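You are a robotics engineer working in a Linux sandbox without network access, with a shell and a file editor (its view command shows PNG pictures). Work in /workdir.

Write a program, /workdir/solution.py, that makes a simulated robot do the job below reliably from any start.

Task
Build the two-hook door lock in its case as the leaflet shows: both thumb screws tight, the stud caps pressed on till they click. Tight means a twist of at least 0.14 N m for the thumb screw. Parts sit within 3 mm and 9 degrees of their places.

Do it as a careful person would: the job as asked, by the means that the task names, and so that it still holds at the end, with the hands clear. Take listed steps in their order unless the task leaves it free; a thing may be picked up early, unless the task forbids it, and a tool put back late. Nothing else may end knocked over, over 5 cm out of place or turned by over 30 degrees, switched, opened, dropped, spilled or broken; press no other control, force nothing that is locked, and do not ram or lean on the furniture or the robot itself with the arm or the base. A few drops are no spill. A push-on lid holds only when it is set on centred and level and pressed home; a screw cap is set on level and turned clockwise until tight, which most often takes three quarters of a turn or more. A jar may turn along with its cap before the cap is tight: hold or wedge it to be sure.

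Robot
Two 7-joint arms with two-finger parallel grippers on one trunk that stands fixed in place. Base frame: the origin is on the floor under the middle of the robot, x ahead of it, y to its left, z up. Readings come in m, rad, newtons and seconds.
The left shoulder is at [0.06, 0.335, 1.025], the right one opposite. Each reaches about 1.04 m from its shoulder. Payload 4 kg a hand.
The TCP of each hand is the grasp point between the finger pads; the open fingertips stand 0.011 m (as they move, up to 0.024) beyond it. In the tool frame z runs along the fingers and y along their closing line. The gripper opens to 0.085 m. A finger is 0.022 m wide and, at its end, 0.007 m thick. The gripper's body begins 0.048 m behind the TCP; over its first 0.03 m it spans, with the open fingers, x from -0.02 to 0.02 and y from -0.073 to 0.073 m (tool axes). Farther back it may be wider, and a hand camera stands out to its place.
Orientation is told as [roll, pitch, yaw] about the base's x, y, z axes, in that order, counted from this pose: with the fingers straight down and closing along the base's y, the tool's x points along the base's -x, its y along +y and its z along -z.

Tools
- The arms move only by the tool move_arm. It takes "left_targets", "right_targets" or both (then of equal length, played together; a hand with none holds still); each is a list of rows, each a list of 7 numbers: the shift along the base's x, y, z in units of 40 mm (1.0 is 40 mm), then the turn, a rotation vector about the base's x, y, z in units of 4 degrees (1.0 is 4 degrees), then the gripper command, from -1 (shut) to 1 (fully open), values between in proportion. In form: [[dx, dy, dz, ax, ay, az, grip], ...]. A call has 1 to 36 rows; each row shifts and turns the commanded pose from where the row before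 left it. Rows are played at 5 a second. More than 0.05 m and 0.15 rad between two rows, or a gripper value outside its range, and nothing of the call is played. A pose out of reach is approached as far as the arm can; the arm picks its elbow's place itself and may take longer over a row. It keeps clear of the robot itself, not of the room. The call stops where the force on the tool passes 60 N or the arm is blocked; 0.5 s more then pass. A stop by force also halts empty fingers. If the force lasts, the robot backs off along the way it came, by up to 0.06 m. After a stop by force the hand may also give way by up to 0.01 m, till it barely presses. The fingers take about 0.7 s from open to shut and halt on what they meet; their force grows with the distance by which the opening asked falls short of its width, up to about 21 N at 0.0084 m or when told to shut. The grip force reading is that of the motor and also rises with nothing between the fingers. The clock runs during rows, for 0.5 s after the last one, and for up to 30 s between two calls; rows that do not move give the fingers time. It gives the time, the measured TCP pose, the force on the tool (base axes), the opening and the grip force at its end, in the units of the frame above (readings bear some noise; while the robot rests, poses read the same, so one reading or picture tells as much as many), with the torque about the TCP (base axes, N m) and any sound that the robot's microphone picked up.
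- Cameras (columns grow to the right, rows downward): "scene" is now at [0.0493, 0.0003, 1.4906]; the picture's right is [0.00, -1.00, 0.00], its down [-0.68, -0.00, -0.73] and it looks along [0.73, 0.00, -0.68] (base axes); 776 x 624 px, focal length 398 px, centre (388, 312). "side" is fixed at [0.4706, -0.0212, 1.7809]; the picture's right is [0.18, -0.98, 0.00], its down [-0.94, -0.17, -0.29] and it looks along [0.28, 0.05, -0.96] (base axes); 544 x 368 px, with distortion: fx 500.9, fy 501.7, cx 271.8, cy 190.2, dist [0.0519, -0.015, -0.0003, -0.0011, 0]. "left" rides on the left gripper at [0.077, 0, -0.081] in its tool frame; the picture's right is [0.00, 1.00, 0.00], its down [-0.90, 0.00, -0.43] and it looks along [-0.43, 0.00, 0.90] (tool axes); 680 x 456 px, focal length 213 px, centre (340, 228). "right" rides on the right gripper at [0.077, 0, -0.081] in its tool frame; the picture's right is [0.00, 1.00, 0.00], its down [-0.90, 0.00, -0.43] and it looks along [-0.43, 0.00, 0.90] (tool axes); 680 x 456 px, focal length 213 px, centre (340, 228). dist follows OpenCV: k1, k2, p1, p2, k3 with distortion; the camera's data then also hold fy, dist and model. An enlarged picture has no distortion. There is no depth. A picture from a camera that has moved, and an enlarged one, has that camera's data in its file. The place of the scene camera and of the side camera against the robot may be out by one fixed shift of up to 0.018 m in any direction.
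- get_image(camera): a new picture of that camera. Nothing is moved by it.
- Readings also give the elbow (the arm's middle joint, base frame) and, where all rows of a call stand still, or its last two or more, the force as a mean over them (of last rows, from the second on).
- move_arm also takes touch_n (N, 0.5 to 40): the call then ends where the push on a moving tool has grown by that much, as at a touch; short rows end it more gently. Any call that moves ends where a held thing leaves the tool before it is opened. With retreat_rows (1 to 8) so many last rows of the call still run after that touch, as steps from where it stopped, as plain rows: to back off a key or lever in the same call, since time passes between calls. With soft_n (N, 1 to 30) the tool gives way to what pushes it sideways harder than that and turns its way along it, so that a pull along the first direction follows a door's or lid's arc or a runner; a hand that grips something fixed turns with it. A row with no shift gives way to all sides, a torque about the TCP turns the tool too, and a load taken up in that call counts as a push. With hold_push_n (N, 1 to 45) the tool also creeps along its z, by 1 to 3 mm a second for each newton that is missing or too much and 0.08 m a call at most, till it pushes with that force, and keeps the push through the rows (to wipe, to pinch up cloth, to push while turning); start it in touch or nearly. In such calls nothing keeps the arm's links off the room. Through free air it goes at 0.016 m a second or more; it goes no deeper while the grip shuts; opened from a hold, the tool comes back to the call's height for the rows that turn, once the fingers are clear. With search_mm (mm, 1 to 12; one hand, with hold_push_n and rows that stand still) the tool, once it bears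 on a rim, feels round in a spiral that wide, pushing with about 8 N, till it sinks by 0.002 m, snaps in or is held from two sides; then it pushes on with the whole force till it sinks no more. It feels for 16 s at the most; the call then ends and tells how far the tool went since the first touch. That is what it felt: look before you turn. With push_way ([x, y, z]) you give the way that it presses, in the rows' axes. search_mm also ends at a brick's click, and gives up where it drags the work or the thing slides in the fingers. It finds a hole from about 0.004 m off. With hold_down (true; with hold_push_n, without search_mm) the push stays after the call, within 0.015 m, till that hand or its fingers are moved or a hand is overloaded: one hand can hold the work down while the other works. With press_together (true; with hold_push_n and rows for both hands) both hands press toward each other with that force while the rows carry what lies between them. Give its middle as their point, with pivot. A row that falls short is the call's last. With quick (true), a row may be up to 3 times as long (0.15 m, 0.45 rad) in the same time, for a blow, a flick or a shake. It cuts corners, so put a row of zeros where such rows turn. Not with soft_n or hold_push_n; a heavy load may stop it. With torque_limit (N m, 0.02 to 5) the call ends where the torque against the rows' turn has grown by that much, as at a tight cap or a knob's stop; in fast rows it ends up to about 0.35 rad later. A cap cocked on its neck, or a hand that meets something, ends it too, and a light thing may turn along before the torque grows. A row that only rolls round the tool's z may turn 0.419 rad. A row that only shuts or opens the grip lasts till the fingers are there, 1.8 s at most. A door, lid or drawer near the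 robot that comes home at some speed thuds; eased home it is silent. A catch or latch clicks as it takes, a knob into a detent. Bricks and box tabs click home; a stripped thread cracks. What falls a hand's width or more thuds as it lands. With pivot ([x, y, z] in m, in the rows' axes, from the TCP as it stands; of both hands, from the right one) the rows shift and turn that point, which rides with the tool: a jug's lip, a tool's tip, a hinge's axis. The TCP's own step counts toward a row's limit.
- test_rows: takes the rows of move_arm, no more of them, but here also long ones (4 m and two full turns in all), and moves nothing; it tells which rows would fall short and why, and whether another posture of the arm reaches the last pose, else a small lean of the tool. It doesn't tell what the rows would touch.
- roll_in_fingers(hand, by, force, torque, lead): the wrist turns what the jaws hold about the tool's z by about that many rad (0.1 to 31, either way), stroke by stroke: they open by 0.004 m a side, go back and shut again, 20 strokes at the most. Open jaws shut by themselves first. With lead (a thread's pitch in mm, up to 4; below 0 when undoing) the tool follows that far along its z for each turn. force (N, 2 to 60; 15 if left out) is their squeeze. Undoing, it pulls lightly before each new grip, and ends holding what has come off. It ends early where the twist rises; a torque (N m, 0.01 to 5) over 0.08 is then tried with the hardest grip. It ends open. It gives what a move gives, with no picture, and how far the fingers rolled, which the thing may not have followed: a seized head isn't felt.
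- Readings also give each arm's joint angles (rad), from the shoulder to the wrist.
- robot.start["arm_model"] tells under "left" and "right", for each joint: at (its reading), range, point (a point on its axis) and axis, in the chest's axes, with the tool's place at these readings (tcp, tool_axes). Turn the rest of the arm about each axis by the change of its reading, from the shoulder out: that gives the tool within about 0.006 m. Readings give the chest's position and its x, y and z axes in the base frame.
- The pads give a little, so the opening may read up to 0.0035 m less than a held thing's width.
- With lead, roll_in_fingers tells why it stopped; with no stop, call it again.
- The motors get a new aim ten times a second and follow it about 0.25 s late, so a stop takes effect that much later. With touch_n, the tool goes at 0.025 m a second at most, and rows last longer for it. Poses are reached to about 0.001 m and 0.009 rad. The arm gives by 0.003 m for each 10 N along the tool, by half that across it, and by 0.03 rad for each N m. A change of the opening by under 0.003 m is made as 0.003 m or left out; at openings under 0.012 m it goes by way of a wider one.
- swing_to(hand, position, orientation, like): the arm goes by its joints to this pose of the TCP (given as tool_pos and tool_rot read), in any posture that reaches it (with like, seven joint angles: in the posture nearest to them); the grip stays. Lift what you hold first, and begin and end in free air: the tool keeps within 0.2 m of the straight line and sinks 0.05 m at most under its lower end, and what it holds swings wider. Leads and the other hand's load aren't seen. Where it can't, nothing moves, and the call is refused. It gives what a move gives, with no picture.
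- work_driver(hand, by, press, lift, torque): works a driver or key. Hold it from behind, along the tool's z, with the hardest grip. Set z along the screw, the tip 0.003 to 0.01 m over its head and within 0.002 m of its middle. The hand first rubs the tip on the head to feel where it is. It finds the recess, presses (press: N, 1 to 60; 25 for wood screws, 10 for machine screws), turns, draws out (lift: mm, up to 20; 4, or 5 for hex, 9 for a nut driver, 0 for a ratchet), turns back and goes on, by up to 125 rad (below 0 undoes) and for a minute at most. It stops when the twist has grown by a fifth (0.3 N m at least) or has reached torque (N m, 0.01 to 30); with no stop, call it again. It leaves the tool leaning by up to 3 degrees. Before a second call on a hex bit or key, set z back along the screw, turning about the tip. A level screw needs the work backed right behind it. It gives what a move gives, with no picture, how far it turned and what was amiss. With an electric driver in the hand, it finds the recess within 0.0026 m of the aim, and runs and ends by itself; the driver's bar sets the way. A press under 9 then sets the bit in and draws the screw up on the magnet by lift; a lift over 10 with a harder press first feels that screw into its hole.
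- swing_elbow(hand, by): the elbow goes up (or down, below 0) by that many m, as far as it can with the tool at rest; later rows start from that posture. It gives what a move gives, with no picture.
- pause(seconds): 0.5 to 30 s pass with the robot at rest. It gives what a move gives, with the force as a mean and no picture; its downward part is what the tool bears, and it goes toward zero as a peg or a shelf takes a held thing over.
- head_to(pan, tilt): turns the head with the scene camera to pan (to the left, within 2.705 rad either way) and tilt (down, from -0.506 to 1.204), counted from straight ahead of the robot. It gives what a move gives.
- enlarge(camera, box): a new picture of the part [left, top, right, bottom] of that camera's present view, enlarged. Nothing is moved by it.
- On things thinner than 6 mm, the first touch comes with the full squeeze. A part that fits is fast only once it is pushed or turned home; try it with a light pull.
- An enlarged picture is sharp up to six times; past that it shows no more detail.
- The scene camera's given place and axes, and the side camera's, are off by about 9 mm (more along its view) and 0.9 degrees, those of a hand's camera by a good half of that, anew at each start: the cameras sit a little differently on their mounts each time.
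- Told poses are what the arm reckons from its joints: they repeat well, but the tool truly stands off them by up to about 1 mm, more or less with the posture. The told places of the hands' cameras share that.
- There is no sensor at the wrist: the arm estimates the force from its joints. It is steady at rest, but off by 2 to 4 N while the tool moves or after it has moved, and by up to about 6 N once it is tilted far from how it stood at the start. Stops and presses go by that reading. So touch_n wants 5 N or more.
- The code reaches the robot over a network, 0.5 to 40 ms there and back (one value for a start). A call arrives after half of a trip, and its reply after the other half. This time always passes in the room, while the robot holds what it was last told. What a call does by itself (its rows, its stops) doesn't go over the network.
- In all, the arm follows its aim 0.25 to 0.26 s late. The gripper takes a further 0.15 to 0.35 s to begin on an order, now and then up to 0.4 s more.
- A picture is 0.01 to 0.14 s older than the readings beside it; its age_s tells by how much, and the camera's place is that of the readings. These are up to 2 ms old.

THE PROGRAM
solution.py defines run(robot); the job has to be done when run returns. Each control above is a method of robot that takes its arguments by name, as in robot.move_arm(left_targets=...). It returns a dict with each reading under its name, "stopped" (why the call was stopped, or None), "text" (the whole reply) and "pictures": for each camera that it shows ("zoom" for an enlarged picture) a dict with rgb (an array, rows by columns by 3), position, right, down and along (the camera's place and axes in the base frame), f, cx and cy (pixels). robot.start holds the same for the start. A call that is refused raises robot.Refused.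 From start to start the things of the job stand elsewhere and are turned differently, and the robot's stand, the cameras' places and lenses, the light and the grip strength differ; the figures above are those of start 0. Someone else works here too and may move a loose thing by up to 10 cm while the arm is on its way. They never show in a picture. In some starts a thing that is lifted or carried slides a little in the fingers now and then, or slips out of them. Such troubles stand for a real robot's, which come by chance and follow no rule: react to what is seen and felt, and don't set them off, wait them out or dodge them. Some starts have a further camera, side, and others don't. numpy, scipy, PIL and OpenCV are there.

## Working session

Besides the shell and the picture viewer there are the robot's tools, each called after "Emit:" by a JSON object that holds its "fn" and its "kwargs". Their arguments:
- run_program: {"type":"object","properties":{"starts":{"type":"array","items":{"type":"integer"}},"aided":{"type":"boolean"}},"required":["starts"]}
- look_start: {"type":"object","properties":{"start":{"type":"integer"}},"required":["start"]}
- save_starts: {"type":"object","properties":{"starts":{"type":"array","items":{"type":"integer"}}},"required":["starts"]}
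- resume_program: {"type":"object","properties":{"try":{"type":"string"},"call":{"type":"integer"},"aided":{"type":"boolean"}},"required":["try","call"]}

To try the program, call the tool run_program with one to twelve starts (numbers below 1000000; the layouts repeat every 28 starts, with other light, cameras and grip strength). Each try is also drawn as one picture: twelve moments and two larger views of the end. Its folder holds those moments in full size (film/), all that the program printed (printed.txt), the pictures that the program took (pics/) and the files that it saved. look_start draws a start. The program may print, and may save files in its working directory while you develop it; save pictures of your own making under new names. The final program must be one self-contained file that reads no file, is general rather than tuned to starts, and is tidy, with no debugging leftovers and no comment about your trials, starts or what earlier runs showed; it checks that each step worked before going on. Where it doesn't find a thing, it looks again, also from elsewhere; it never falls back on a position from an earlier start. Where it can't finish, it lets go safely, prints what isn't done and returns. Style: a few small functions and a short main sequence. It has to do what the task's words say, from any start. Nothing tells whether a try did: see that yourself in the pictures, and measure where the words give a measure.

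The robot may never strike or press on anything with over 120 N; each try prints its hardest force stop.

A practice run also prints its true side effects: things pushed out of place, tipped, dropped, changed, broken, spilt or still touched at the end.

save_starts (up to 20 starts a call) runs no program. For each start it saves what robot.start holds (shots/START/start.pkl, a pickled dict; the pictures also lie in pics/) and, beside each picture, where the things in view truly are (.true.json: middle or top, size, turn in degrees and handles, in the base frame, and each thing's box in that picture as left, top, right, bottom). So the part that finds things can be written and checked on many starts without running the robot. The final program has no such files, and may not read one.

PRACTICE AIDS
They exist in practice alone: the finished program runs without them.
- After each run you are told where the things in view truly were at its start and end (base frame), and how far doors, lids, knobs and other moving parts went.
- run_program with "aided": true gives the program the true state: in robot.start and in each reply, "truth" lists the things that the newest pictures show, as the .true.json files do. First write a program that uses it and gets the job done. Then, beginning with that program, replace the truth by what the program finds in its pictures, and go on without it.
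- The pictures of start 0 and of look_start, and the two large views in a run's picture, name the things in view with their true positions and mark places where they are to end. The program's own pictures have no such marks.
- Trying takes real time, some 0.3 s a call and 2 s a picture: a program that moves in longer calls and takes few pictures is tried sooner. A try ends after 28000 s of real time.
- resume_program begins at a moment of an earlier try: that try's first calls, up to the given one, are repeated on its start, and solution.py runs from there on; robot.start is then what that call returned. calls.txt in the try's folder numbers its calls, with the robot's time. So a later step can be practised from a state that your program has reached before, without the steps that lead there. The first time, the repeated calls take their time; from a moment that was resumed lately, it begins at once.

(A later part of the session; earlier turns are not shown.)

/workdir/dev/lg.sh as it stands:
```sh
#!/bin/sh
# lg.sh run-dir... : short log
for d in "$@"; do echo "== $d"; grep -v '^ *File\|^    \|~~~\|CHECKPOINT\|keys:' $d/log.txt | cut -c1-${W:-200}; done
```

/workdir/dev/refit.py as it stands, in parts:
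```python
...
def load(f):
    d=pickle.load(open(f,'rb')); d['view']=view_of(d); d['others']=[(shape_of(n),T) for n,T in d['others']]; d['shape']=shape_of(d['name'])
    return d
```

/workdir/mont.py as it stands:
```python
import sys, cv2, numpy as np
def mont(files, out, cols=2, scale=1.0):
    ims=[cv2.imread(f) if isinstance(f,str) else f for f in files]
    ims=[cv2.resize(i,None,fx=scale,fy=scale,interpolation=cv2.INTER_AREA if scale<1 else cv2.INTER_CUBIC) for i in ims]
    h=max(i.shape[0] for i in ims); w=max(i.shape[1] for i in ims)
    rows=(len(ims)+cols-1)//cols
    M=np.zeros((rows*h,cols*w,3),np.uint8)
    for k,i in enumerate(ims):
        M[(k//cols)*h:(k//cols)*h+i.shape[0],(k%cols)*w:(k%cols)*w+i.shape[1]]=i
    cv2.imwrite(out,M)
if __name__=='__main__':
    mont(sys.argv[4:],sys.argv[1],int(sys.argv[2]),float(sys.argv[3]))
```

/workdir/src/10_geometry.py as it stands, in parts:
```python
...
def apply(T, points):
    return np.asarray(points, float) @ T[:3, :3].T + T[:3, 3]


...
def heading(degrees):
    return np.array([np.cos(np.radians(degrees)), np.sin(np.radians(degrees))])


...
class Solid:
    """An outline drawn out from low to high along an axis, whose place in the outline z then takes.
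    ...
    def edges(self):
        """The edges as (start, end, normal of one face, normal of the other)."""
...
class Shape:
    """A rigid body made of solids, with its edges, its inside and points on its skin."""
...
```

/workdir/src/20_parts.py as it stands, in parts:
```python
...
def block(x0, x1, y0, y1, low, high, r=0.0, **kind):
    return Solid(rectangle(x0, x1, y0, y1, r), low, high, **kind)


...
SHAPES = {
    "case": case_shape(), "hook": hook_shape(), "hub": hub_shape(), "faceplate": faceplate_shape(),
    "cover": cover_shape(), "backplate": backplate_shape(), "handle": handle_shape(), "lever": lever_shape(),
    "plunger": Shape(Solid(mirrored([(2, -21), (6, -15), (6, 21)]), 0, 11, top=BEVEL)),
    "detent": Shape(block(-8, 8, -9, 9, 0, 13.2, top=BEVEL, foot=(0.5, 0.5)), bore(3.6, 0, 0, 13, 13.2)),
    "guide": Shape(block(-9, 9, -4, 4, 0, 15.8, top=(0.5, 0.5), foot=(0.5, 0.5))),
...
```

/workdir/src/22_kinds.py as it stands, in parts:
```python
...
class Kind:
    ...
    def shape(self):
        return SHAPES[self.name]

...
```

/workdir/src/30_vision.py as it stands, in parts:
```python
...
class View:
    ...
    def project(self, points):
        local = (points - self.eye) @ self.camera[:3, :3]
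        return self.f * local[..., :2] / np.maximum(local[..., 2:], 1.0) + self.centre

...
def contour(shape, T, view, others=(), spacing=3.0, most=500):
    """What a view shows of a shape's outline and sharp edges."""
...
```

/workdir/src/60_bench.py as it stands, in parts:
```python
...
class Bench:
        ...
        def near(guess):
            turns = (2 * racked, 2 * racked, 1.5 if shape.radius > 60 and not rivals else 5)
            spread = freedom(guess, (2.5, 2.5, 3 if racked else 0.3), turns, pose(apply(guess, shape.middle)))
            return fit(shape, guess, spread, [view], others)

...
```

```bash
cd /workdir && W=200 dev/lg.sh runs/015_start2 | grep -v '   fit ' | grep -v 'pressed True' | cut -c1-175 | tail -n +7 | head -120
```

```text
55s c39 o0 STEP 3 set_up_case
55s c39 o0 PICK case [ 699.3 -150.4  740. ] [ -0.   -0.  -90.1]
84s c46 o1    reach True level 0.0->-0.5 gap 2.5 off [-1.   0.1 -0.2 -0.1  0.1  0.2]
87s c48 o1   picked right 62 open 61.9 cost 4.2 stance [ 700. -150.  795.  -90.   -0.   -0.] goal [ 700. -150.  740.] [ 0.  0. 90.]
87s c48 o1   SETDOWN case [ 700. -150.  740.] [ 0.  0. 90.]
108s c56 o2 STEP 4 fit_part plunger
108s c56 o2 PICK plunger [541.3  61.3 740. ] [ -0.   -0.  -99.4]
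130s c63 o3    reach True level -0.5->-0.6 gap 4.3 off [ 0.3  0.5  0.1  0.   0.1 -0.1]
132s c64 o3 TROUBLE the fingers did not close on the plunger
170s c94 o3 SURVEY wanted ['plunger'] found [('plunger', '[577.7 -13.2 740. ] [  -0.    -0.  -121.4]')]
180s c98 o4 PICK plunger [575.3 -11.1 740.2] [  -0.    -0.  -121.1]
200s c105 o5    reach True level 0.0->-0.5 gap 4.6 off [ 0.  -0.   0.1  0.3  0.1  0.2]
203s c107 o5   picked right 12 open 12.0 cost 2.8 stance [583. -17. 805. -31.   0.   0.] goal [ 720.5 -179.3  743. ] [ 0.  0. 90.]
219s c115 o7    touch plunger [ 0.1 -0.7  0.8 -0.1 -0.1 -0.2] level -1.1
225s c121 o9   VERIFY plunger 0.68 [ 0.4 -0.4 -0.4  0.4  0.1 -1.1] level [ 0.4 -0.5 -1.1]
225s c121 o9 STEP 5 fit_part detent
225s c121 o9 PICK detent [602.2 -92.5 740. ] [  0.    0.  154.2]
238s c128 o10    reach True level -0.8->-0.4 gap 4.4 off [ 0.1 -0.3 -0.2  0.1 -0.3 -0.1]
241s c130 o10   picked right 16 open 16.0 cost 1.4 stance [ 600.  -91.  805. -116.    0.    0.] goal [ 710.8 -121.9  743. ] [ 0.   0.  89.7]
252s c137 o12    touch detent [ 0.2 -0.1  1.2 -0.1  0.1 -0.4] level -1.0
258s c143 o14   VERIFY detent 0.75 [-0.3 -0.  -0.7  0.6  0.4 -0.4] level [-0.2 -0.5 -0.5]
258s c143 o14 STEP 6 fit_part guide
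258s c143 o14 PICK guide [ 634.7 -230.4  740. ] [ 0.   0.  59.1]
276s c150 o15    reach True level -0.9->-0.5 gap 4.4 off [-0.1  0.4  0.  -0.1 -0.1  0.1]
280s c152 o15   picked right 18 open 18.1 cost 2.2 stance [ 625. -222.  805.  -31.   -0.    0.] goal [ 676.2 -182.4  743. ] [ -0.   -0.  -90.1]
297s c160 o17    touch guide [-0.1 -0.2  1.8 -0.2 -0.  -0.1] level -0.5
303s c166 o19   VERIFY guide 0.58 [-0.1 -1.2  0.5  0.3  0.2  0.1] level [-0.1 -1.3  0.2]
303s c166 o19 STEP 7 fit_part guide
303s c166 o19 PICK guide [639.6 -18.8 740. ] [  0.    0.  136.5]
312s c171 o20    reach True level -0.4->-0.4 gap 4.3 off [-0.  -0.4  0.   0.   0.   0. ]
315s c173 o20   picked right 18 open 18.1 cost 2.2 stance [ 643.  -11.  804. -133.   -0.   -0.] goal [ 676.2 -118.5  743. ] [ 0.   0.  89.8]
324s c179 o22    touch guide [ 0.5 -0.1  0.8 -0.2 -0.1 -0. ] level -0.8
330s c185 o24   VERIFY guide 0.51 [ 0.1 -1.6  0.5 -1.  -0.1  0.3] level [ 0.1 -1.4 -0.3]
330s c185 o24 STEP 8 fit_part hub
330s c185 o24 PICK hub [ 613.6 -149.3  740. ] [ 0.   0.  48.2]
343s c192 o25    reach True level -0.7->-0.5 gap 4.8 off [ 0.4 -0.2  0.1  0.2  0.1  0.1]
346s c194 o25   picked right 34.8 open 34.9 cost 3.0 stance [ 608. -144.  803. -130.    0.   -0.] goal [ 705.3 -150.5  743. ] [ 0.  0. 90.]
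356s c201 o27    touch hub [-0.2 -0.1 -0.  -0.5 -0.1  0.1] level -0.9
360s c205 o29   VERIFY hub 0.72 [ 0.4 -0.2  0.3  0.4  0.4  0.2] level [ 0.2 -0.2  0.4]
360s c205 o29 STEP 9 fit_part hook
360s c205 o29 PICK hook [638.   58.3 740. ] [  -0.    -0.  -171.7]
368s c210 o30    reach True level -0.9->-0.7 gap 3.5 off [ 0.1  0.1 -0.2 -0.3 -0.1 -0.2]
371s c212 o30   picked right 22 open 22.1 cost 1.7 stance [636.  59. 803. -82.  -0.   0.] goal [ 705.7 -208.4  743. ] [ 0.  0. 90.]
385s c219 o32    touch hook [-0.1 -0.1  0.1 -0.2 -0.2 -0.3] level -0.8
388s c223 o34   VERIFY hook 0.73 [-0.1 -0.4  0.5  0.1 -0.2 -0.2] level [-0.1 -0.3 -0.2]
388s c223 o34 STEP 10 fit_part hook
388s c223 o34 PICK hook [639.5 216.8 740. ] [  -0.    -0.  -170.9]
405s c231 o35    reach True level 0.0->-1.4 gap 3.6 off [-0.3 -0.3 -0.6  0.2 -0.1  0. ]
408s c233 o35   picked left 22 open 22.1 cost 5.3 stance [639. 209. 804.  99. -20.  -0.] goal [705.6 -92.3 743. ] [ 0.   0.  89.7]
423s c241 o37    touch hook [ 0.  -0.   1.7  0.1  0.1  0.2] level -0.7
430s c247 o39   VERIFY hook 0.72 [-0.1  0.5  0.2  0.3  0.1  0.1] level [-0.1  0.4  0.1]
430s c247 o39 STEP 11 fit_part bar
430s c247 o39 PICK bar [700.4 103.5 751.1] [-1.8 -1.7 79.2]
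466s c257 o40    reach True level -0.8->-1.9 gap 12.6 off [ 1.  -0.3 -0.3 -0.2  0.  -0.2]
469s c259 o40   picked right 13 open 12.8 cost 5.7 stance [ 696.   95.  814. -281.  -20.   -2.] goal [ 687.6 -151.1  752. ] [ 0.   0.  90.2]
483s c269 o42    touch bar [ 0.3 -0.2  1.8 -0.3  0.1  0.1] level -1.2
489s c275 o44   VERIFY bar 0.83 [ 1.2 -0.6  1.2 -0.   0.  -0.1] level [ 1.8 -0.6 -0.1]
489s c275 o44 STEP 12 fit_part faceplate
489s c275 o44 PICK faceplate [ 542.9 -128.4  740. ] [ -0.   -0.  -91.3]
508s c283 o45    reach True level -0.9->-0.5 gap 3.9 off [ 0.5  0.3 -0.6  0.   0.1  0.2]
512s c285 o45   picked right 4 open 3.6 cost 1.4 stance [ 523. -126.  804.  -91.   -0.   -0.] goal [ 711.3 -150.3  743. ] [ 0.   0.  89.9]
533s c294 o47    touch faceplate [-0.2 -0.3  0.3 -0.1 -0.1  0. ] level -0.5
536s c298 o49   VERIFY faceplate 0.95 [-0.  -0.4  0.2 -0.1 -0.1  0.1] level [-0.  -0.4  0.1]
536s c298 o49 STEP 13 fit_part cover
536s c298 o49 PICK cover [756.1 197.9 747.3] [ -3.1  -3.1 -88.5]
564s c308 o50    reach True level -0.6->-0.2 gap 8.7 off [-0.1 -0.7 -0.6 -0.   0.   0.1]
567s c309 o50 TROUBLE the fingers did not close on the cover
568s c310 o50   text: move_arm stopped in row 3 (left hand): the held thing left the tool; the commanded pose is now the measured one
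589s c334 o50 SURVEY wanted ['cover', 'cap'] found [('cover', '[764.9 198.5 748.3] [ -2.9  -2.3 -85.2]'), ('cap', '[ 806.2 -244.9  740. ] [ 0.   0.  14.8]')]
632s c346 o52 PICK cover [762.6 199.5 747.5] [ -3.   -1.9 -85.3]
666s c356 o53    reach True level 0.0->-0.0 gap 8.9 off [ 0.1  0.3 -0.5  0.  -0.1  0.2]
668s c357 o53 TROUBLE the fingers did not close on the cover
669s c358 o53   text: move_arm stopped in row 1 (left hand): the held thing left the tool; the commanded pose is now the measured one
690s c382 o53 SURVEY wanted ['cover', 'cap'] found [('cover', '[775.  197.4 747.3] [ -2.9  -3.  -81.2]'), ('cap', '[ 809.2 -249.2  740. ] [0. 0. 0.]')]
725s c394 o55 PICK cover [772.  197.9 747.5] [ -3.3  -2.2 -81. ]
753s c404 o56    reach True level 0.0->-1.0 gap 8.7 off [ 0.1 -0.3 -1.1  0.1  0.1 -0. ]
756s c406 o56   picked left 58 open 58.0 cost 13.2 stance [772. 203. 803.  99.  14.   1.] goal [580. 100. 740.] [ 0.  0. 90.]
756s c406 o56   SETDOWN cover [580. 100. 740.] [ 0.  0. 90.]
778s c414 o57 PICK cover [579.7 100.3 740. ] [ 0.  0. 90.]
821s c426 o58    reach True level 0.0->-0.4 gap 3.1 off [-0.2 -0.1 -0.5  0.3 -0.3  0.1]
824s c427 o58 TROUBLE the fingers did not close on the cover
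825s c428 o58   text: move_arm stopped in row 3 (right hand): the held thing left the tool; the commanded pose is now the measured one
855s c455 o58 SURVEY wanted 12 found 12
952s c489 o68 PICK cover [580.1 100.4 741.2] [ 0.7  0.8 89.9]
976s c497 o69    reach True level 0.0->-0.7 gap 3.0 off [ 0.3  0.  -0.3  0.  -0.1 -0.3]
978s c498 o69 TROUBLE the fingers did not close on the cover
979s c499 o69   text: move_arm stopped in row 3 (right hand): the held thing left the tool; the commanded pose is now the measured one
1007s c524 o69 SURVEY wanted ['cover'] found [('cover', '[580.   99.7 739.9] [-1.2 -0.5 89.9]')]
1020s c529 o70 PICK cover [578.4  99.8 740.6] [-0.1  0.3 89.8]
1039s c538 o71    reach True level 0.0->-0.5 gap 2.6 off [ 0.7 -0.1 -0.8 -0.3 -0.4  0. ]
1042s c539 o71 TROUBLE the fingers did not close on the cover
1043s c540 o71   text: move_arm stopped in row 1 (right hand): the held thing left the tool; the commanded pose is now the measured one
1062s c563 o71 SURVEY wanted ['cover'] found [('cover', '[579.7  99.6 740.4] [-1.  -0.8 90.1]')]
1078s c568 o72 PICK cover [577.8 101.4 740.8] [ 0.4  0.1 90.1]
1112s c579 o73    reach True level 0.0->-0.5 gap 3.1 off [ 0.3 -0.7  0.  -0.2 -0.1  0. ]
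1114s c580 o73 TROUBLE the fingers did not close on the cover
1114s c580 o73 STEP 14 withdraw
1115s c581 o73   text: move_arm stopped in row 1 (right hand): the held thing left the tool; the commanded pose is now the measured one
1131s c585 o73 END real 1708 cpu 72
```

```bash
cd /workdir && for s in 8 6; do grep -h 'pressed\|TROUBLE\|STEP\|VERIFY\|SURVEY\|SETDOWN\|reach False\|ELBOW\|text\|END' runs/015_start$s/log.txt | grep -v 'fingers rolled' | cut -c1-130 | sed 's/^\([0-9]*s\) c[0-9]* /\1 /' | awk '/STEP/{printf "\n%s %s %s:",$1,$4,$6;next} /pressed/{gsub(/\[/,"[ ");printf " %s%s",substr($4,1,1),$8;next} /VERIFY/{gsub(/\[/,"[ "); printf " V%s(%s,%s,%s)",$5,$7,$8,$9;next} {printf "\n    %s\n",$0}' | grep -v '^$'; echo; done
```

```text
0s 1 :
32s 2 :
    54s o0 SURVEY wanted 22 found 22
54s 3 :
    88s o1   SETDOWN case [ 670. -150.  740.] [ 0.  0. 70.]
109s 4 plunger: T1.2 V0.60(-0.,0.3,0.4)
150s 5 detent: F2.6 F3.5 F3.8 F3.3 F3.5 F3.4
    237s o20 TROUBLE the detent does not go in
    237s o20   SETDOWN detent [ 760. -230.  740.] [  -0.   -0. -120.]
    293s o21 SURVEY wanted ['detent', 'lever'] found [('detent', '[ 762.  -232.4  753.2] [156.4  89.1   0. ]')]
    321s o22 SURVEY wanted ['lever'] found [('lever', '[ 910.6 -417.4  740. ] [  -0.    -0.  -111.5]')]
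 F2.1 F2.3 F2.3 F2.3 F1.9 F2.1
    414s o36 TROUBLE the detent does not go in
    414s o36   SETDOWN detent [ 550. -290.  740.] [  -0.   -0. -120.]
    458s o37 SURVEY wanted ['detent'] found [('detent', '[ 550.8 -290.7  753.2] [155.9  90.    0. ]')]
 F2.1 F2.3 F2.3 F2.3 F2.4 F2.3
    558s o51 TROUBLE the detent does not go in
    558s o51   SETDOWN detent [ 550. -290.  740.] [  -0.   -0. -120.]
    612s o52 SURVEY wanted 20 found 19
    758s o63 TROUBLE the cap is not where it was
    776s o63 SURVEY wanted ['cover', 'lever', 'cap'] found [('cover', '[848.1 155.  743.9] [-12.1   1.3 -20. ]'), ('cap', '[819.8
 T1.5 V0.81(0.3,-0.5,0.7)
879s 6 guide: T1. V0.76(-0.7,-0.2,0.4)
926s 7 guide:
    945s o77   SETDOWN guide [550. 130. 740.] [0. 0. 0.]
 T0.6 V0.68(-0.1,-1.2,0.4)
1006s 8 hub: T0.7 V0.72(0.3,-0.2,-0.1)
1039s 9 hook: T0.2 V0.73(-0.3,-0.3,0.2)
1070s 10 hook: F2.5 F2.1 T1.8 V0.78(-0.1,0.2,0.1)
1144s 11 bar: T0.8 V0.88(-0.4,-0.6,0.5)
1202s 12 faceplate: T-0.2 V0.90(-0.9,-0.5,-0.3)
1257s 13 cover:
    1285s o113   SETDOWN cover [600. 100. 740.] [ -0.  -0. -90.]
 T0.1 V0.87(0.3,-0.7,0.9)
1360s 14 screw: T-0.5 V0.72(0.1,-0.1,0.4)
1423s 15 screw: T0.2 V0.69(0.2,-0.7,0.1)
1477s 16 : V0.72(0.3,-0.8,-0.2) V0.72(0.6,0.,-0.4)
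1897s 17 backplate: T0.1 V0.87(0.7,-0.4,0.4)
1947s 18 spindle: F8.9 T-0.1 V0.73(0.1,-0.4,0.3)
1997s 19 lever:
    1997s o147 TROUBLE no hand can take the lever there
    2020s o147 TROUBLE no hand can take the lever there
    2047s o147 SURVEY wanted ['lever'] found [('lever', '[ 466.2 -221.9  749.4] [62.7 73.1 62.1]')]
    2054s o148 TROUBLE the lever is not where it was
    2072s o148 SURVEY wanted 7 found 7
    2154s o154 TROUBLE the fingers did not close on the lever
    2174s o154 SURVEY wanted ['lever'] found []
    2199s o154 SURVEY wanted ['lever'] found []
    2215s o154 SURVEY wanted ['lever'] found [('lever', '[ 935.6 -425.2  740. ] [  -0.    -0.  -174.6]')]
    2236s o156   SETDOWN lever [ 700. -440.  740.] [  0.   0. 120.]
 T0.3 V0.80(0.1,-0.3,0.3)
2309s 20 cylinder: T-0.6 V0.79(1.2,-0.2,-0.3)
2369s 21 handle: T-0. V0.68(0.9,-0.8,-0.1)
2408s 22 cap:
    2462s o175   text: move_arm heard: snap
 T-2.2 V0.89(0.9,-0.2,0.8)
2467s 23 cap:
    2505s o180   text: move_arm heard: snap
 T0.5 V0.95(0.6,-0.7,0.7)
2510s 24 :
    2519s o182 END real 4447 cpu 135

0s 1 :
    7s o0   ELBOW [0.2039, 0.4149, 1.411] [0.2371, -0.5069, 1.3629]
32s 2 :
    55s o0 SURVEY wanted 22 found 22
55s 3 :
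55s 4 plunger: T1. V0.61(0.3,-0.1,0.4)
111s 5 detent: F2.2 T1.5 V0.81(0.4,-0.3,1.5)
166s 6 guide: T1.4 V0.77(0.,0.4,0.3)
211s 7 guide: F3.7 F3.6 F17.4 T0.6 V0.76(0.5,-0.6,0.5)
276s 8 hub: F2.2 F2.1 F2.1 T1.1 V0.79(-0.1,-0.2,0.1)
361s 9 hook: T-0.1 V0.72(-0.1,0.6,0.2)
398s 10 hook: T-0.5 V0.69(-0.,0.3,0.2)
426s 11 bar:
    450s o50   text: move_arm stopped in row 5 (right hand): the held thing left the tool; the commanded pose is now the measured
    450s o50 TROUBLE the bar slipped out of the fingers
    482s o50 SURVEY wanted ['bar', 'rack'] found [('bar', '[695.6  95.3 741.6] [ -3.5  -3.5 127.1]'), ('rack', '[736.3  85.1 740.
    500s o52   SETDOWN bar [600. 100. 740.] [ 0.  0. 90.]
 F2.4 T1. V0.79(-0.3,0.4,0.7)
585s 12 faceplate: T-0.2 V0.95(0.2,0.,0.1)
630s 13 cover: T0.4 V0.85(-0.5,1.4,0.8)
659s 14 screw: T0.1 V0.69(-0.6,0.,0.2)
685s 15 screw: T0.8 V0.72(-0.7,1.7,0.7)
718s 16 : V0.72(-0.8,2.5,0.1) V0.78(-1.,-0.1,0.1)
1148s 17 backplate: T0.4 V0.84(-1.1,1.4,0.9)
1189s 18 spindle: T-0.7 V0.68(-0.7,0.1,0.2)
1231s 19 lever:
    1252s o97   SETDOWN lever [ 700. -410.  740.] [  0.   0. 120.]
 T0.7 V0.71(-1.4,0.1,0.2)
1318s 20 cylinder: T-0.5 V0.73(-0.7,1.2,-0.4)
1375s 21 handle: F4.7 F2.9 F2.6 F3.2 F2.4 F2.1
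    1489s o121 TROUBLE the handle does not go in
    1489s o121   SETDOWN handle [ 580. -200.  740.] [ 0.  0. 90.]
    1534s o122 SURVEY wanted ['handle'] found [('handle', '[ 578.7 -198.6  740. ] [ 0.   0.  90.5]')]
 T0.5 V0.69(-1.6,1.9,0.6)
1579s 22 cap:
    1613s o131   text: move_arm heard: snap
 T-0.8 V0.85(-1.8,0.9,0.7)
1618s 23 cap:
    1652s o136   text: move_arm heard: snap
 T-1.4 V0.92(-1.,2.5,0.5)
1657s 24 :
    1666s o138 END real 3366 cpu 47
```

```bash
cd /workdir && awk '/STEP 5 /{f=1} /STEP 6 /{f=0} f' runs/015_start8/log.txt | grep -v 'touch' | cut -c1-220 | awk 'NR<16 || /PICK|picked|SURVEY|TROUBLE|fit locate [a-z]|reach|VERIFY/'; grep -h 'reach True' runs/015_start1/log.txt | head -14 | cut -c1-100
```

```text
150s c79 o7 STEP 5 fit_part detent
150s c79 o7 PICK detent [617.7  17.3 740. ] [  0.    0.  117.7]
154s c81 o8    fit locate detent 0.77 [-0.4  0.3  0.3  0.   0.  -0.1]
165s c86 o8    reach True level -0.4->-0.1 gap 4.5 off [ 0.4 -0.1 -0.1  0.2  0.2 -0.2]
168s c88 o8   picked right 16 open 15.9 cost 1.4 stance [ 617.   18.  804. -153.   -0.   -0.] goal [ 690.  -126.5  743. ] [ 0.   0.  69.6]
171s c90 o9    fit locate_in_hand detent 0.55 [-0.9 -0.   0.   0.   0.1  1.3] | 0.67 [ 0.9  0.4 -1.9 -0.1  1.8  0.5] | 0.63 [ 0.8 -0.1 -1.7  0.3  1.9  2.2]
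171s c91 o10    fit locate_lock lock 0.58 [ 0.2 -0.3  0.5 -0.   0.   0.2]
176s c94 o10    pressed False [ 0.4 -0.2  2.6 -0.4  0.  -0.3] [-3.9, -2.5, 12.5]
180s c98 o11    fit locate_in_hand detent 0.67 [ 0.2  0.1 -0.1 -0.   0.  -0. ] | 0.70 [ 0.7  0.1 -0.7 -0.1  0.5 -0. ] | 0.67 [ 0.7  0.1 -0.7 -0.1  0.6 -0.1]
180s c99 o12    fit locate_lock lock 0.59 [-0.1  0.2 -0.  -0.   0.   0.1]
184s c102 o12    pressed False [-0.5 -1.   3.5 -0.5  0.1 -0.5] [-3.6, -2.4, 11.6]
188s c106 o13    fit locate_in_hand detent 0.70 [ 0.1  0.  -0.1 -0.   0.  -0.1] | 0.71 [ 0.2  0.1 -0.2 -0.   0.2 -0.1] | 0.68 [ 0.2  0.  -0.2 -0.   0.2 -0.2]
188s c107 o14    fit locate_lock lock 0.57 [-0.4  0.2  0.1 -0.   0.   0.1]
199s c115 o14    pressed False [-0.1 -0.5  3.8  0.  -0.1  0.1] [-2.8, -2.7, 11.7]
202s c119 o15    fit locate_in_hand detent 0.72 [-0.1  0.   0.1 -0.  -0.  -0.1] | 0.72 [-0.4 -0.   0.4 -0.1 -0.3 -0.2] | 0.65 [-0.3 -0.   0.3 -0.  -0.1 -0.2]
237s c150 o20 TROUBLE the detent does not go in
293s c186 o21 SURVEY wanted ['detent', 'lever'] found [('detent', '[ 762.  -232.4  753.2] [156.4  89.1   0. ]')]
304s c190 o22    fit locate detent 0.67 [-1.   0.5  0.5 -0.   0.  -0. ] | 0.66 [  -1.     0.5  -12.7  -91.8 -154.8   -0. ]
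321s c212 o22 SURVEY wanted ['lever'] found [('lever', '[ 910.6 -417.4  740. ] [  -0.    -0.  -111.5]')]
328s c214 o23    fit locate lever 0.70 [-1.8 -0.5  0.   0.   0.  -0.3] | 0.76 [  -1.7   -0.5   15.9  -66.3 -167.3   -0. ]
328s c214 o23 PICK detent [ 761.  -231.9  740.5] [ 0.   0.  59.3]
335s c216 o24    fit locate detent 0.76 [0.3 0.5 0.3 0.  0.  0. ]
340s c219 o24    reach True level 0.0->-0.3 gap 5.1 off [ 0.1 -0.5  0.1  0.1  0.1  0.3]
343s c221 o24   picked right 18 open 18.1 cost 2.4 stance [ 761. -232.  805. -120.    0.   -0.] goal [ 687.  -125.5  743. ] [ 0.   0.  70.7]
414s c284 o36 TROUBLE the detent does not go in
458s c316 o37 SURVEY wanted ['detent'] found [('detent', '[ 550.8 -290.7  753.2] [155.9  90.    0. ]')]
471s c320 o38    fit locate detent 0.71 [ 0.3  1.2  0.5  0.   0.  -0.2] | 0.69 [   0.3    1.2  -12.7  -90.4 -155.6   -0. ]
471s c320 o38 PICK detent [ 551.1 -289.5  740.5] [ 0.   0.  59.7]
473s c322 o39    fit locate detent 0.75 [ 0.1 -0.1  0.3  0.   0.   0.1]
485s c327 o39    reach True level 0.0->-0.2 gap 5.0 off [-0.6  0.6 -0.4  0.2  0.1  0.2]
488s c329 o39   picked right 16 open 15.9 cost 1.4 stance [ 551. -289.  805. -210.   -0.   -0.] goal [ 686.7 -125.3  743. ] [ 0.   0.  70.7]
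558s c392 o51 TROUBLE the detent does not go in
612s c428 o52 SURVEY wanted 20 found 19
640s c433 o53    fit locate bar 0.89 [-0.8 -0.6  1.3 -1.   0.2 -0.3] | 0.89 [-0.8 -0.6  1.3 -1.   0.2 -0.3]
660s c440 o54    fit locate faceplate 0.93 [-0.7  0.2  0.   0.   0.   0. ] | 0.93 [-0.7  0.2  0.   0.   0.   0. ]
663s c442 o55    fit locate hook 0.63 [-0.3 -0.3  0.2  0.   0.   0.2] | 0.63 [-0.3 -0.3  0.2  0.   0.   0.2]
690s c449 o56    fit locate hook 0.71 [-0.4 -1.   0.3  0.   0.   0.1] | 0.71 [-0.4 -1.   0.3  0.   0.   0. ]
702s c453 o57    fit locate hub 0.79 [-0.7 -0.4  0.2  0.   0.   1. ] | 0.79 [-0.7 -0.4  0.2  0.   0.   1. ]
720s c458 o58    fit locate detent 0.80 [ 0.3  0.5  0.4  0.   0.  -0. ] | 0.72 [   0.3    0.5  -12.8  -90.6 -155.6    0. ]
725s c460 o59    fit locate screw 0.74 [-2.2  1.3  0.2  0.   0.   1. ] | 0.74 [-2.2  1.3  0.2  0.   0.   0.9]
729s c462 o60    fit locate cylinder 0.69 [-1.2  1.2  0.2  0.   0.  -2. ] | 0.72 [  -1.3    1.1  -21.9 -106.9 -144.8    0. ]
746s c467 o61    fit locate guide 0.76 [-1.3 -0.3  0.2  0.   0.   1.3] | 0.76 [-1.3 -0.3  0.2  0.   0.   1.3]
750s c469 o62    fit locate guide 0.78 [ 0.2 -0.4  0.2  0.   0.  -1.3] | 0.78 [ 0.2 -0.4  0.2  0.   0.  -1.3]
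758s c472 o63    fit locate cap -0.02 [ 1.4  0.6  0.   0.   0.  -0.1] | -0.03 [ -3.1   5.9   7.   46.7  80.9 -46.6]
758s c472 o63 TROUBLE the cap is not where it was
776s c495 o63 SURVEY wanted ['cover', 'lever', 'cap'] found [('cover', '[848.1 155.  743.9] [-12.1   1.3 -20. ]'), ('cap', '[819.8 -68.9 740. ] [ 0.   0.  14.9]'), ('lever', '[ 910.2 -418.1  740. ] [  -0.   -0. -112.]')]
792s c500 o64    fit locate cover 0.58 [-2.2  3.6  2.2 -0.2  0.5 -0.9] | 0.58 [-2.2  3.6  2.2 -0.2  0.5 -0.9]
819s c507 o65    fit locate cap 0.78 [-0.6  0.4  0.1  0.   0.   0. ] | 0.78 [-0.6  0.4  0.1  0.   0.   0. ]
837s c511 o66    fit locate lever 0.54 [-1.9  0.4  0.1  0.   0.   0.2] | 0.65 [  -1.8    0.3   16.1  -67.  -167.1    0. ]
837s c511 o66 PICK detent [ 551.5 -290.3  740.4] [ 0.   0.  59.8]
848s c515 o67    fit locate detent 0.76 [-0.3 -0.2  0.3  0.   0.  -0.2]
864s c520 o67    reach True level 0.0->-0.2 gap 4.9 off [ 0.4 -0.3 -0.1  0.   0.   0.2]
867s c522 o67   picked right 16 open 15.9 cost 1.4 stance [ 552. -291.  805.  -30.   -0.    0.] goal [ 683.7 -124.6  743. ] [ 0.   0.  71.7]
879s c533 o71   VERIFY detent 0.81 [ 0.3 -0.5  0.7  0.5 -0.   0.8] level [ 0.3 -1.   0.9]
88s c46 o1    reach True level 0.0->-0.2 gap 1.1 off [-0.1 -0.2  0.2  0.1  0.1 -0.1]
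142s c65 o3    reach True level -0.2->-0.1 gap 0.6 off [-0.5 -0.4  0.6  0.1 -0.  -0.2]
184s c83 o5    reach True level -0.1->-0.2 gap 2.5 off [ 0.1  0.4 -0.4  0.1  0.1  0.1]
236s c103 o7    reach True level 0.0->0.0 gap 4.1 off [-0.5 -0.4 -0.5 -0.2  0.4  0.2]
274s c125 o12    reach True level -0.0->-0.2 gap 4.6 off [-0.3 -0.3 -0.3  0.3  0.  -0.3]
329s c167 o21    reach True level -0.2->-0.1 gap 4.4 off [0.  0.2 0.2 0.1 0.1 0.3]
457s c248 o36    reach True level -0.3->-1.4 gap 2.8 off [-0.1 -0.3 -0.4 -0.1 -0.2  0.1]
493s c267 o41    reach True level -0.3->-0.2 gap 4.8 off [ 0.  -0.1 -0.4  0.   0.  -0. ]
530s c292 o46    reach True level 0.1->0.1 gap 3.8 off [ 0.   0.2  0.  -0.  -0.2  0. ]
564s c313 o51    reach True level -0.2->-0.1 gap 5.5 off [-0.  -0.1  0.  -0.1 -0.1  0. ]
729s c422 o66    reach True level 0.0->-0.2 gap 5.7 off [ 0.3  0.4 -0.1 -0.4 -0.4 -0.1]
886s c528 o81    reach True level 0.0->-0.0 gap 5.7 off [-0.2 -0.2  0.4  0.  -0.1  0.2]
993s c596 o96    reach True level -0.1->-0.1 gap 11.1 off [-0.1  0.4 -0.8 -0.3  0.1 -0.4]
1045s c622 o101    reach True level 0.0->0.0 gap 3.9 off [-0.4  0.2  0.2  0.1 -0.  -0.3]
```

```bash
cd /workdir && cat dev/refit.py | head -30; ls runs/015_start8/pics | wc -l; ls runs/015_start8/pics | sed -n '30,50p'; python mont.py tmp/m.png 2 1 runs/015_start8/o009.jpg runs/015_start8/o010.jpg runs/015_start8/o026.jpg runs/015_start8/o071.jpg
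```

```text
import sys,pickle,glob; sys.path.insert(0,'/workdir/dev')
from lib import *
def shape_of(n): return SHAPES[n] if isinstance(n,str) else Assembly([(SHAPES[k],T) for k,T in n])
def view_of(d): return View(cv2.imdecode(d['rgb'],1).astype(np.float32)/.7,d['f'],d['centre'],d['camera'],d['tool'],d['boxes'])
def load(f):
    d=pickle.load(open(f,'rb')); d['view']=view_of(d); d['others']=[(shape_of(n),T) for n,T in d['others']]; d['shape']=shape_of(d['name'])
    return d
772
028_zoom.png
029_zoom.json
029_zoom.png
031_zoom.json
031_zoom.png
032_zoom.json
032_zoom.png
033_zoom.json
033_zoom.png
034_zoom.json
034_zoom.png
038_zoom.json
038_zoom.png
039_zoom.json
039_zoom.png
040_zoom.json
040_zoom.png
041_zoom.json
041_zoom.png
043_zoom.json
043_zoom.png
```

View /workdir/tmp/m.png

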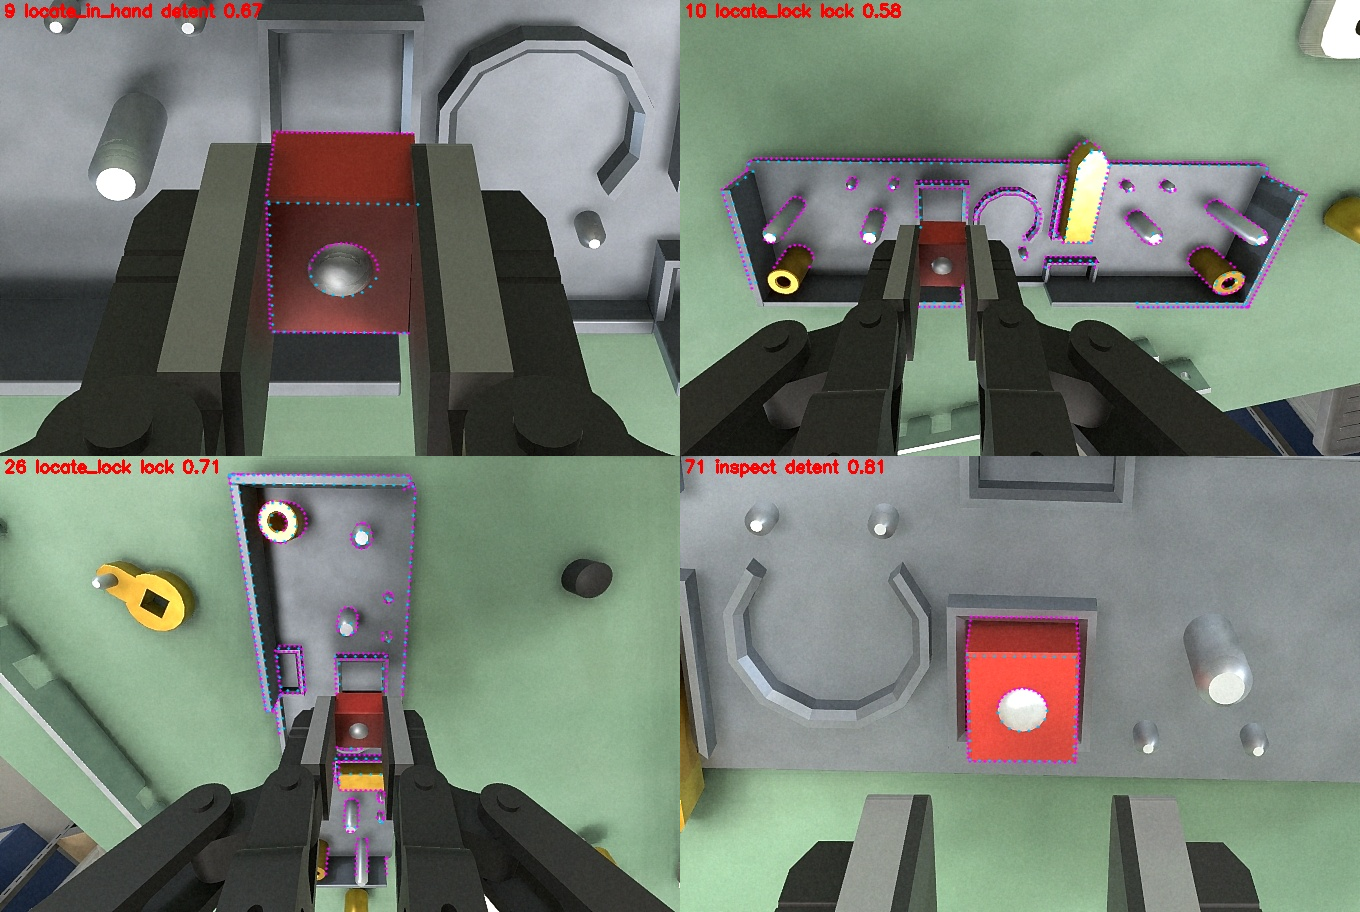

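```bash
cd /workdir && cat > dev/t_wall.py <<'E'
from refit import *
import itertools
files=[f for r in (1,2,6,8) for f in sorted(glob.glob(f'/workdir/runs/015_start{r}/f0[0-3]*.pkl'))]
D=[]
for f in files:
    d=pickle.load(open(f,'rb'))
    if d['who']=='locate_lock' and len(d['name'])<=3: D.append(load(f))
print(len(D))
def score(shape,D):
    tot=0;n=0
    for d in D:
        others=[(s,d['found']@T) for s,T in d['shape'].bodies]+d['others']
        others=[o for o in others if o[0] is not SHAPES['case']]
        c=contour(shape,d['found'],d['view'],others,spacing=2)
        if len(c.points)<5: continue
        # only top edges
        loc=apply(inv(d['found']),c.points); top=loc[:,2]>shape.high[2]-.05
        w,s=c.edges(3); near=(s*np.exp(-w**2/(2*.6**2))).max(1)
        tot+=near[top].sum(); n+=top.sum()
    return tot/max(n,1)
ring = heading(np.linspace(129, 411, 12)).T
for name,mk in dict(det=lambda h,g:Shape(block(18-g,40+g,-22.3-g,1.3+g,3,3+h)),plu=lambda h,g:Shape(block(-37.4-g,-20.6+g,-25,4.3+g,3,3+h)),gui=lambda h,g:Shape(block(20.3-g,43.7+g,16.7-g,28,3,3+h),block(-20.3+g,-43.7-g,16.7-g,28,3,3+h)),hub=lambda h,g:Shape(Solid((14.8+g)*ring+(0,-5),3,3+h))).items():
    print(name)
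    for g in (-.4,0,.4,.8): print(g,[f'{score(mk(h,g),D):.2f}' for h in (2,3,3.5,4,4.5,5,6)])
E
cd dev && time python t_wall.py
```

```text
40
det
-0.4 ['0.20', '0.32', '0.31', '0.26', '0.23', '0.19', '0.16']
0 ['0.21', '0.26', '0.22', '0.21', '0.24', '0.26', '0.19']
0.4 ['0.24', '0.16', '0.20', '0.23', '0.22', '0.22', '0.22']
0.8 ['0.23', '0.18', '0.18', '0.18', '0.19', '0.17', '0.15']
plu
-0.4 ['0.40', '0.38', '0.36', '0.36', '0.33', '0.34', '0.40']
0 ['0.21', '0.30', '0.29', '0.28', '0.28', '0.23', '0.15']
0.4 ['0.17', '0.22', '0.27', '0.30', '0.31', '0.23', '0.21']
0.8 ['0.29', '0.21', '0.21', '0.20', '0.20', '0.28', '0.19']
gui
-0.4 ['0.20', '0.30', '0.39', '0.37', '0.22', '0.11', '0.13']
0 ['0.16', '0.32', '0.30', '0.28', '0.26', '0.20', '0.16']
0.4 ['0.28', '0.18', '0.15', '0.17', '0.26', '0.33', '0.21']
0.8 ['0.28', '0.15', '0.14', '0.16', '0.18', '0.22', '0.20']
hub
-0.4 ['0.27', '0.25', '0.30', '0.34', '0.31', '0.23', '0.21']
0 ['0.29', '0.35', '0.32', '0.21', '0.12', '0.10', '0.19']
0.4 ['0.24', '0.34', '0.31', '0.23', '0.18', '0.17', '0.20']
0.8 ['0.21', '0.21', '0.23', '0.29', '0.34', '0.33', '0.21']
real	0m6.379s
user	0m5.940s
sys	0m0.405s
```

```bash
cd /workdir/dev && cat > t_wall2.py <<'E'
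from refit import *
out=[]
for r,a,b in ((8,9,10),(8,71,70),(6,2,3),(2,19,18)):
    d=load(f'/workdir/runs/015_start{r}/f{a:03d}.pkl'); L=load(f'/workdir/runs/015_start{r}/f{b:03d}.pkl'); print(d['who'],L['who'])
    v=d['view']; T=L['found']
    im=cv2.resize(v.rgb[:,:,::-1].clip(0,255).astype(np.uint8),None,fx=1.4,fy=1.4,interpolation=cv2.INTER_CUBIC)
    for s in SHAPES['case'].solids:
        if abs(s.rings[-1,0,2]-6)<.01:
            for ring,col in ((s.rings[0],(0,255,0)),(s.rings[-1],(255,0,255))):
                u=(v.project(apply(T,ring))+.5)*1.4-.5
                cv2.polylines(im,[np.round(u*16).astype(np.int32)],True,col,1,cv2.LINE_AA,4)
    out.append(im)
cv2.imwrite('/workdir/tmp/m.png',np.vstack([np.hstack(out[:2]),np.hstack(out[2:])]))
E
python t_wall2.py
```

```text
locate_in_hand locate_lock
inspect locate_lock
locate_in_hand locate_lock
inspect locate_lock
```

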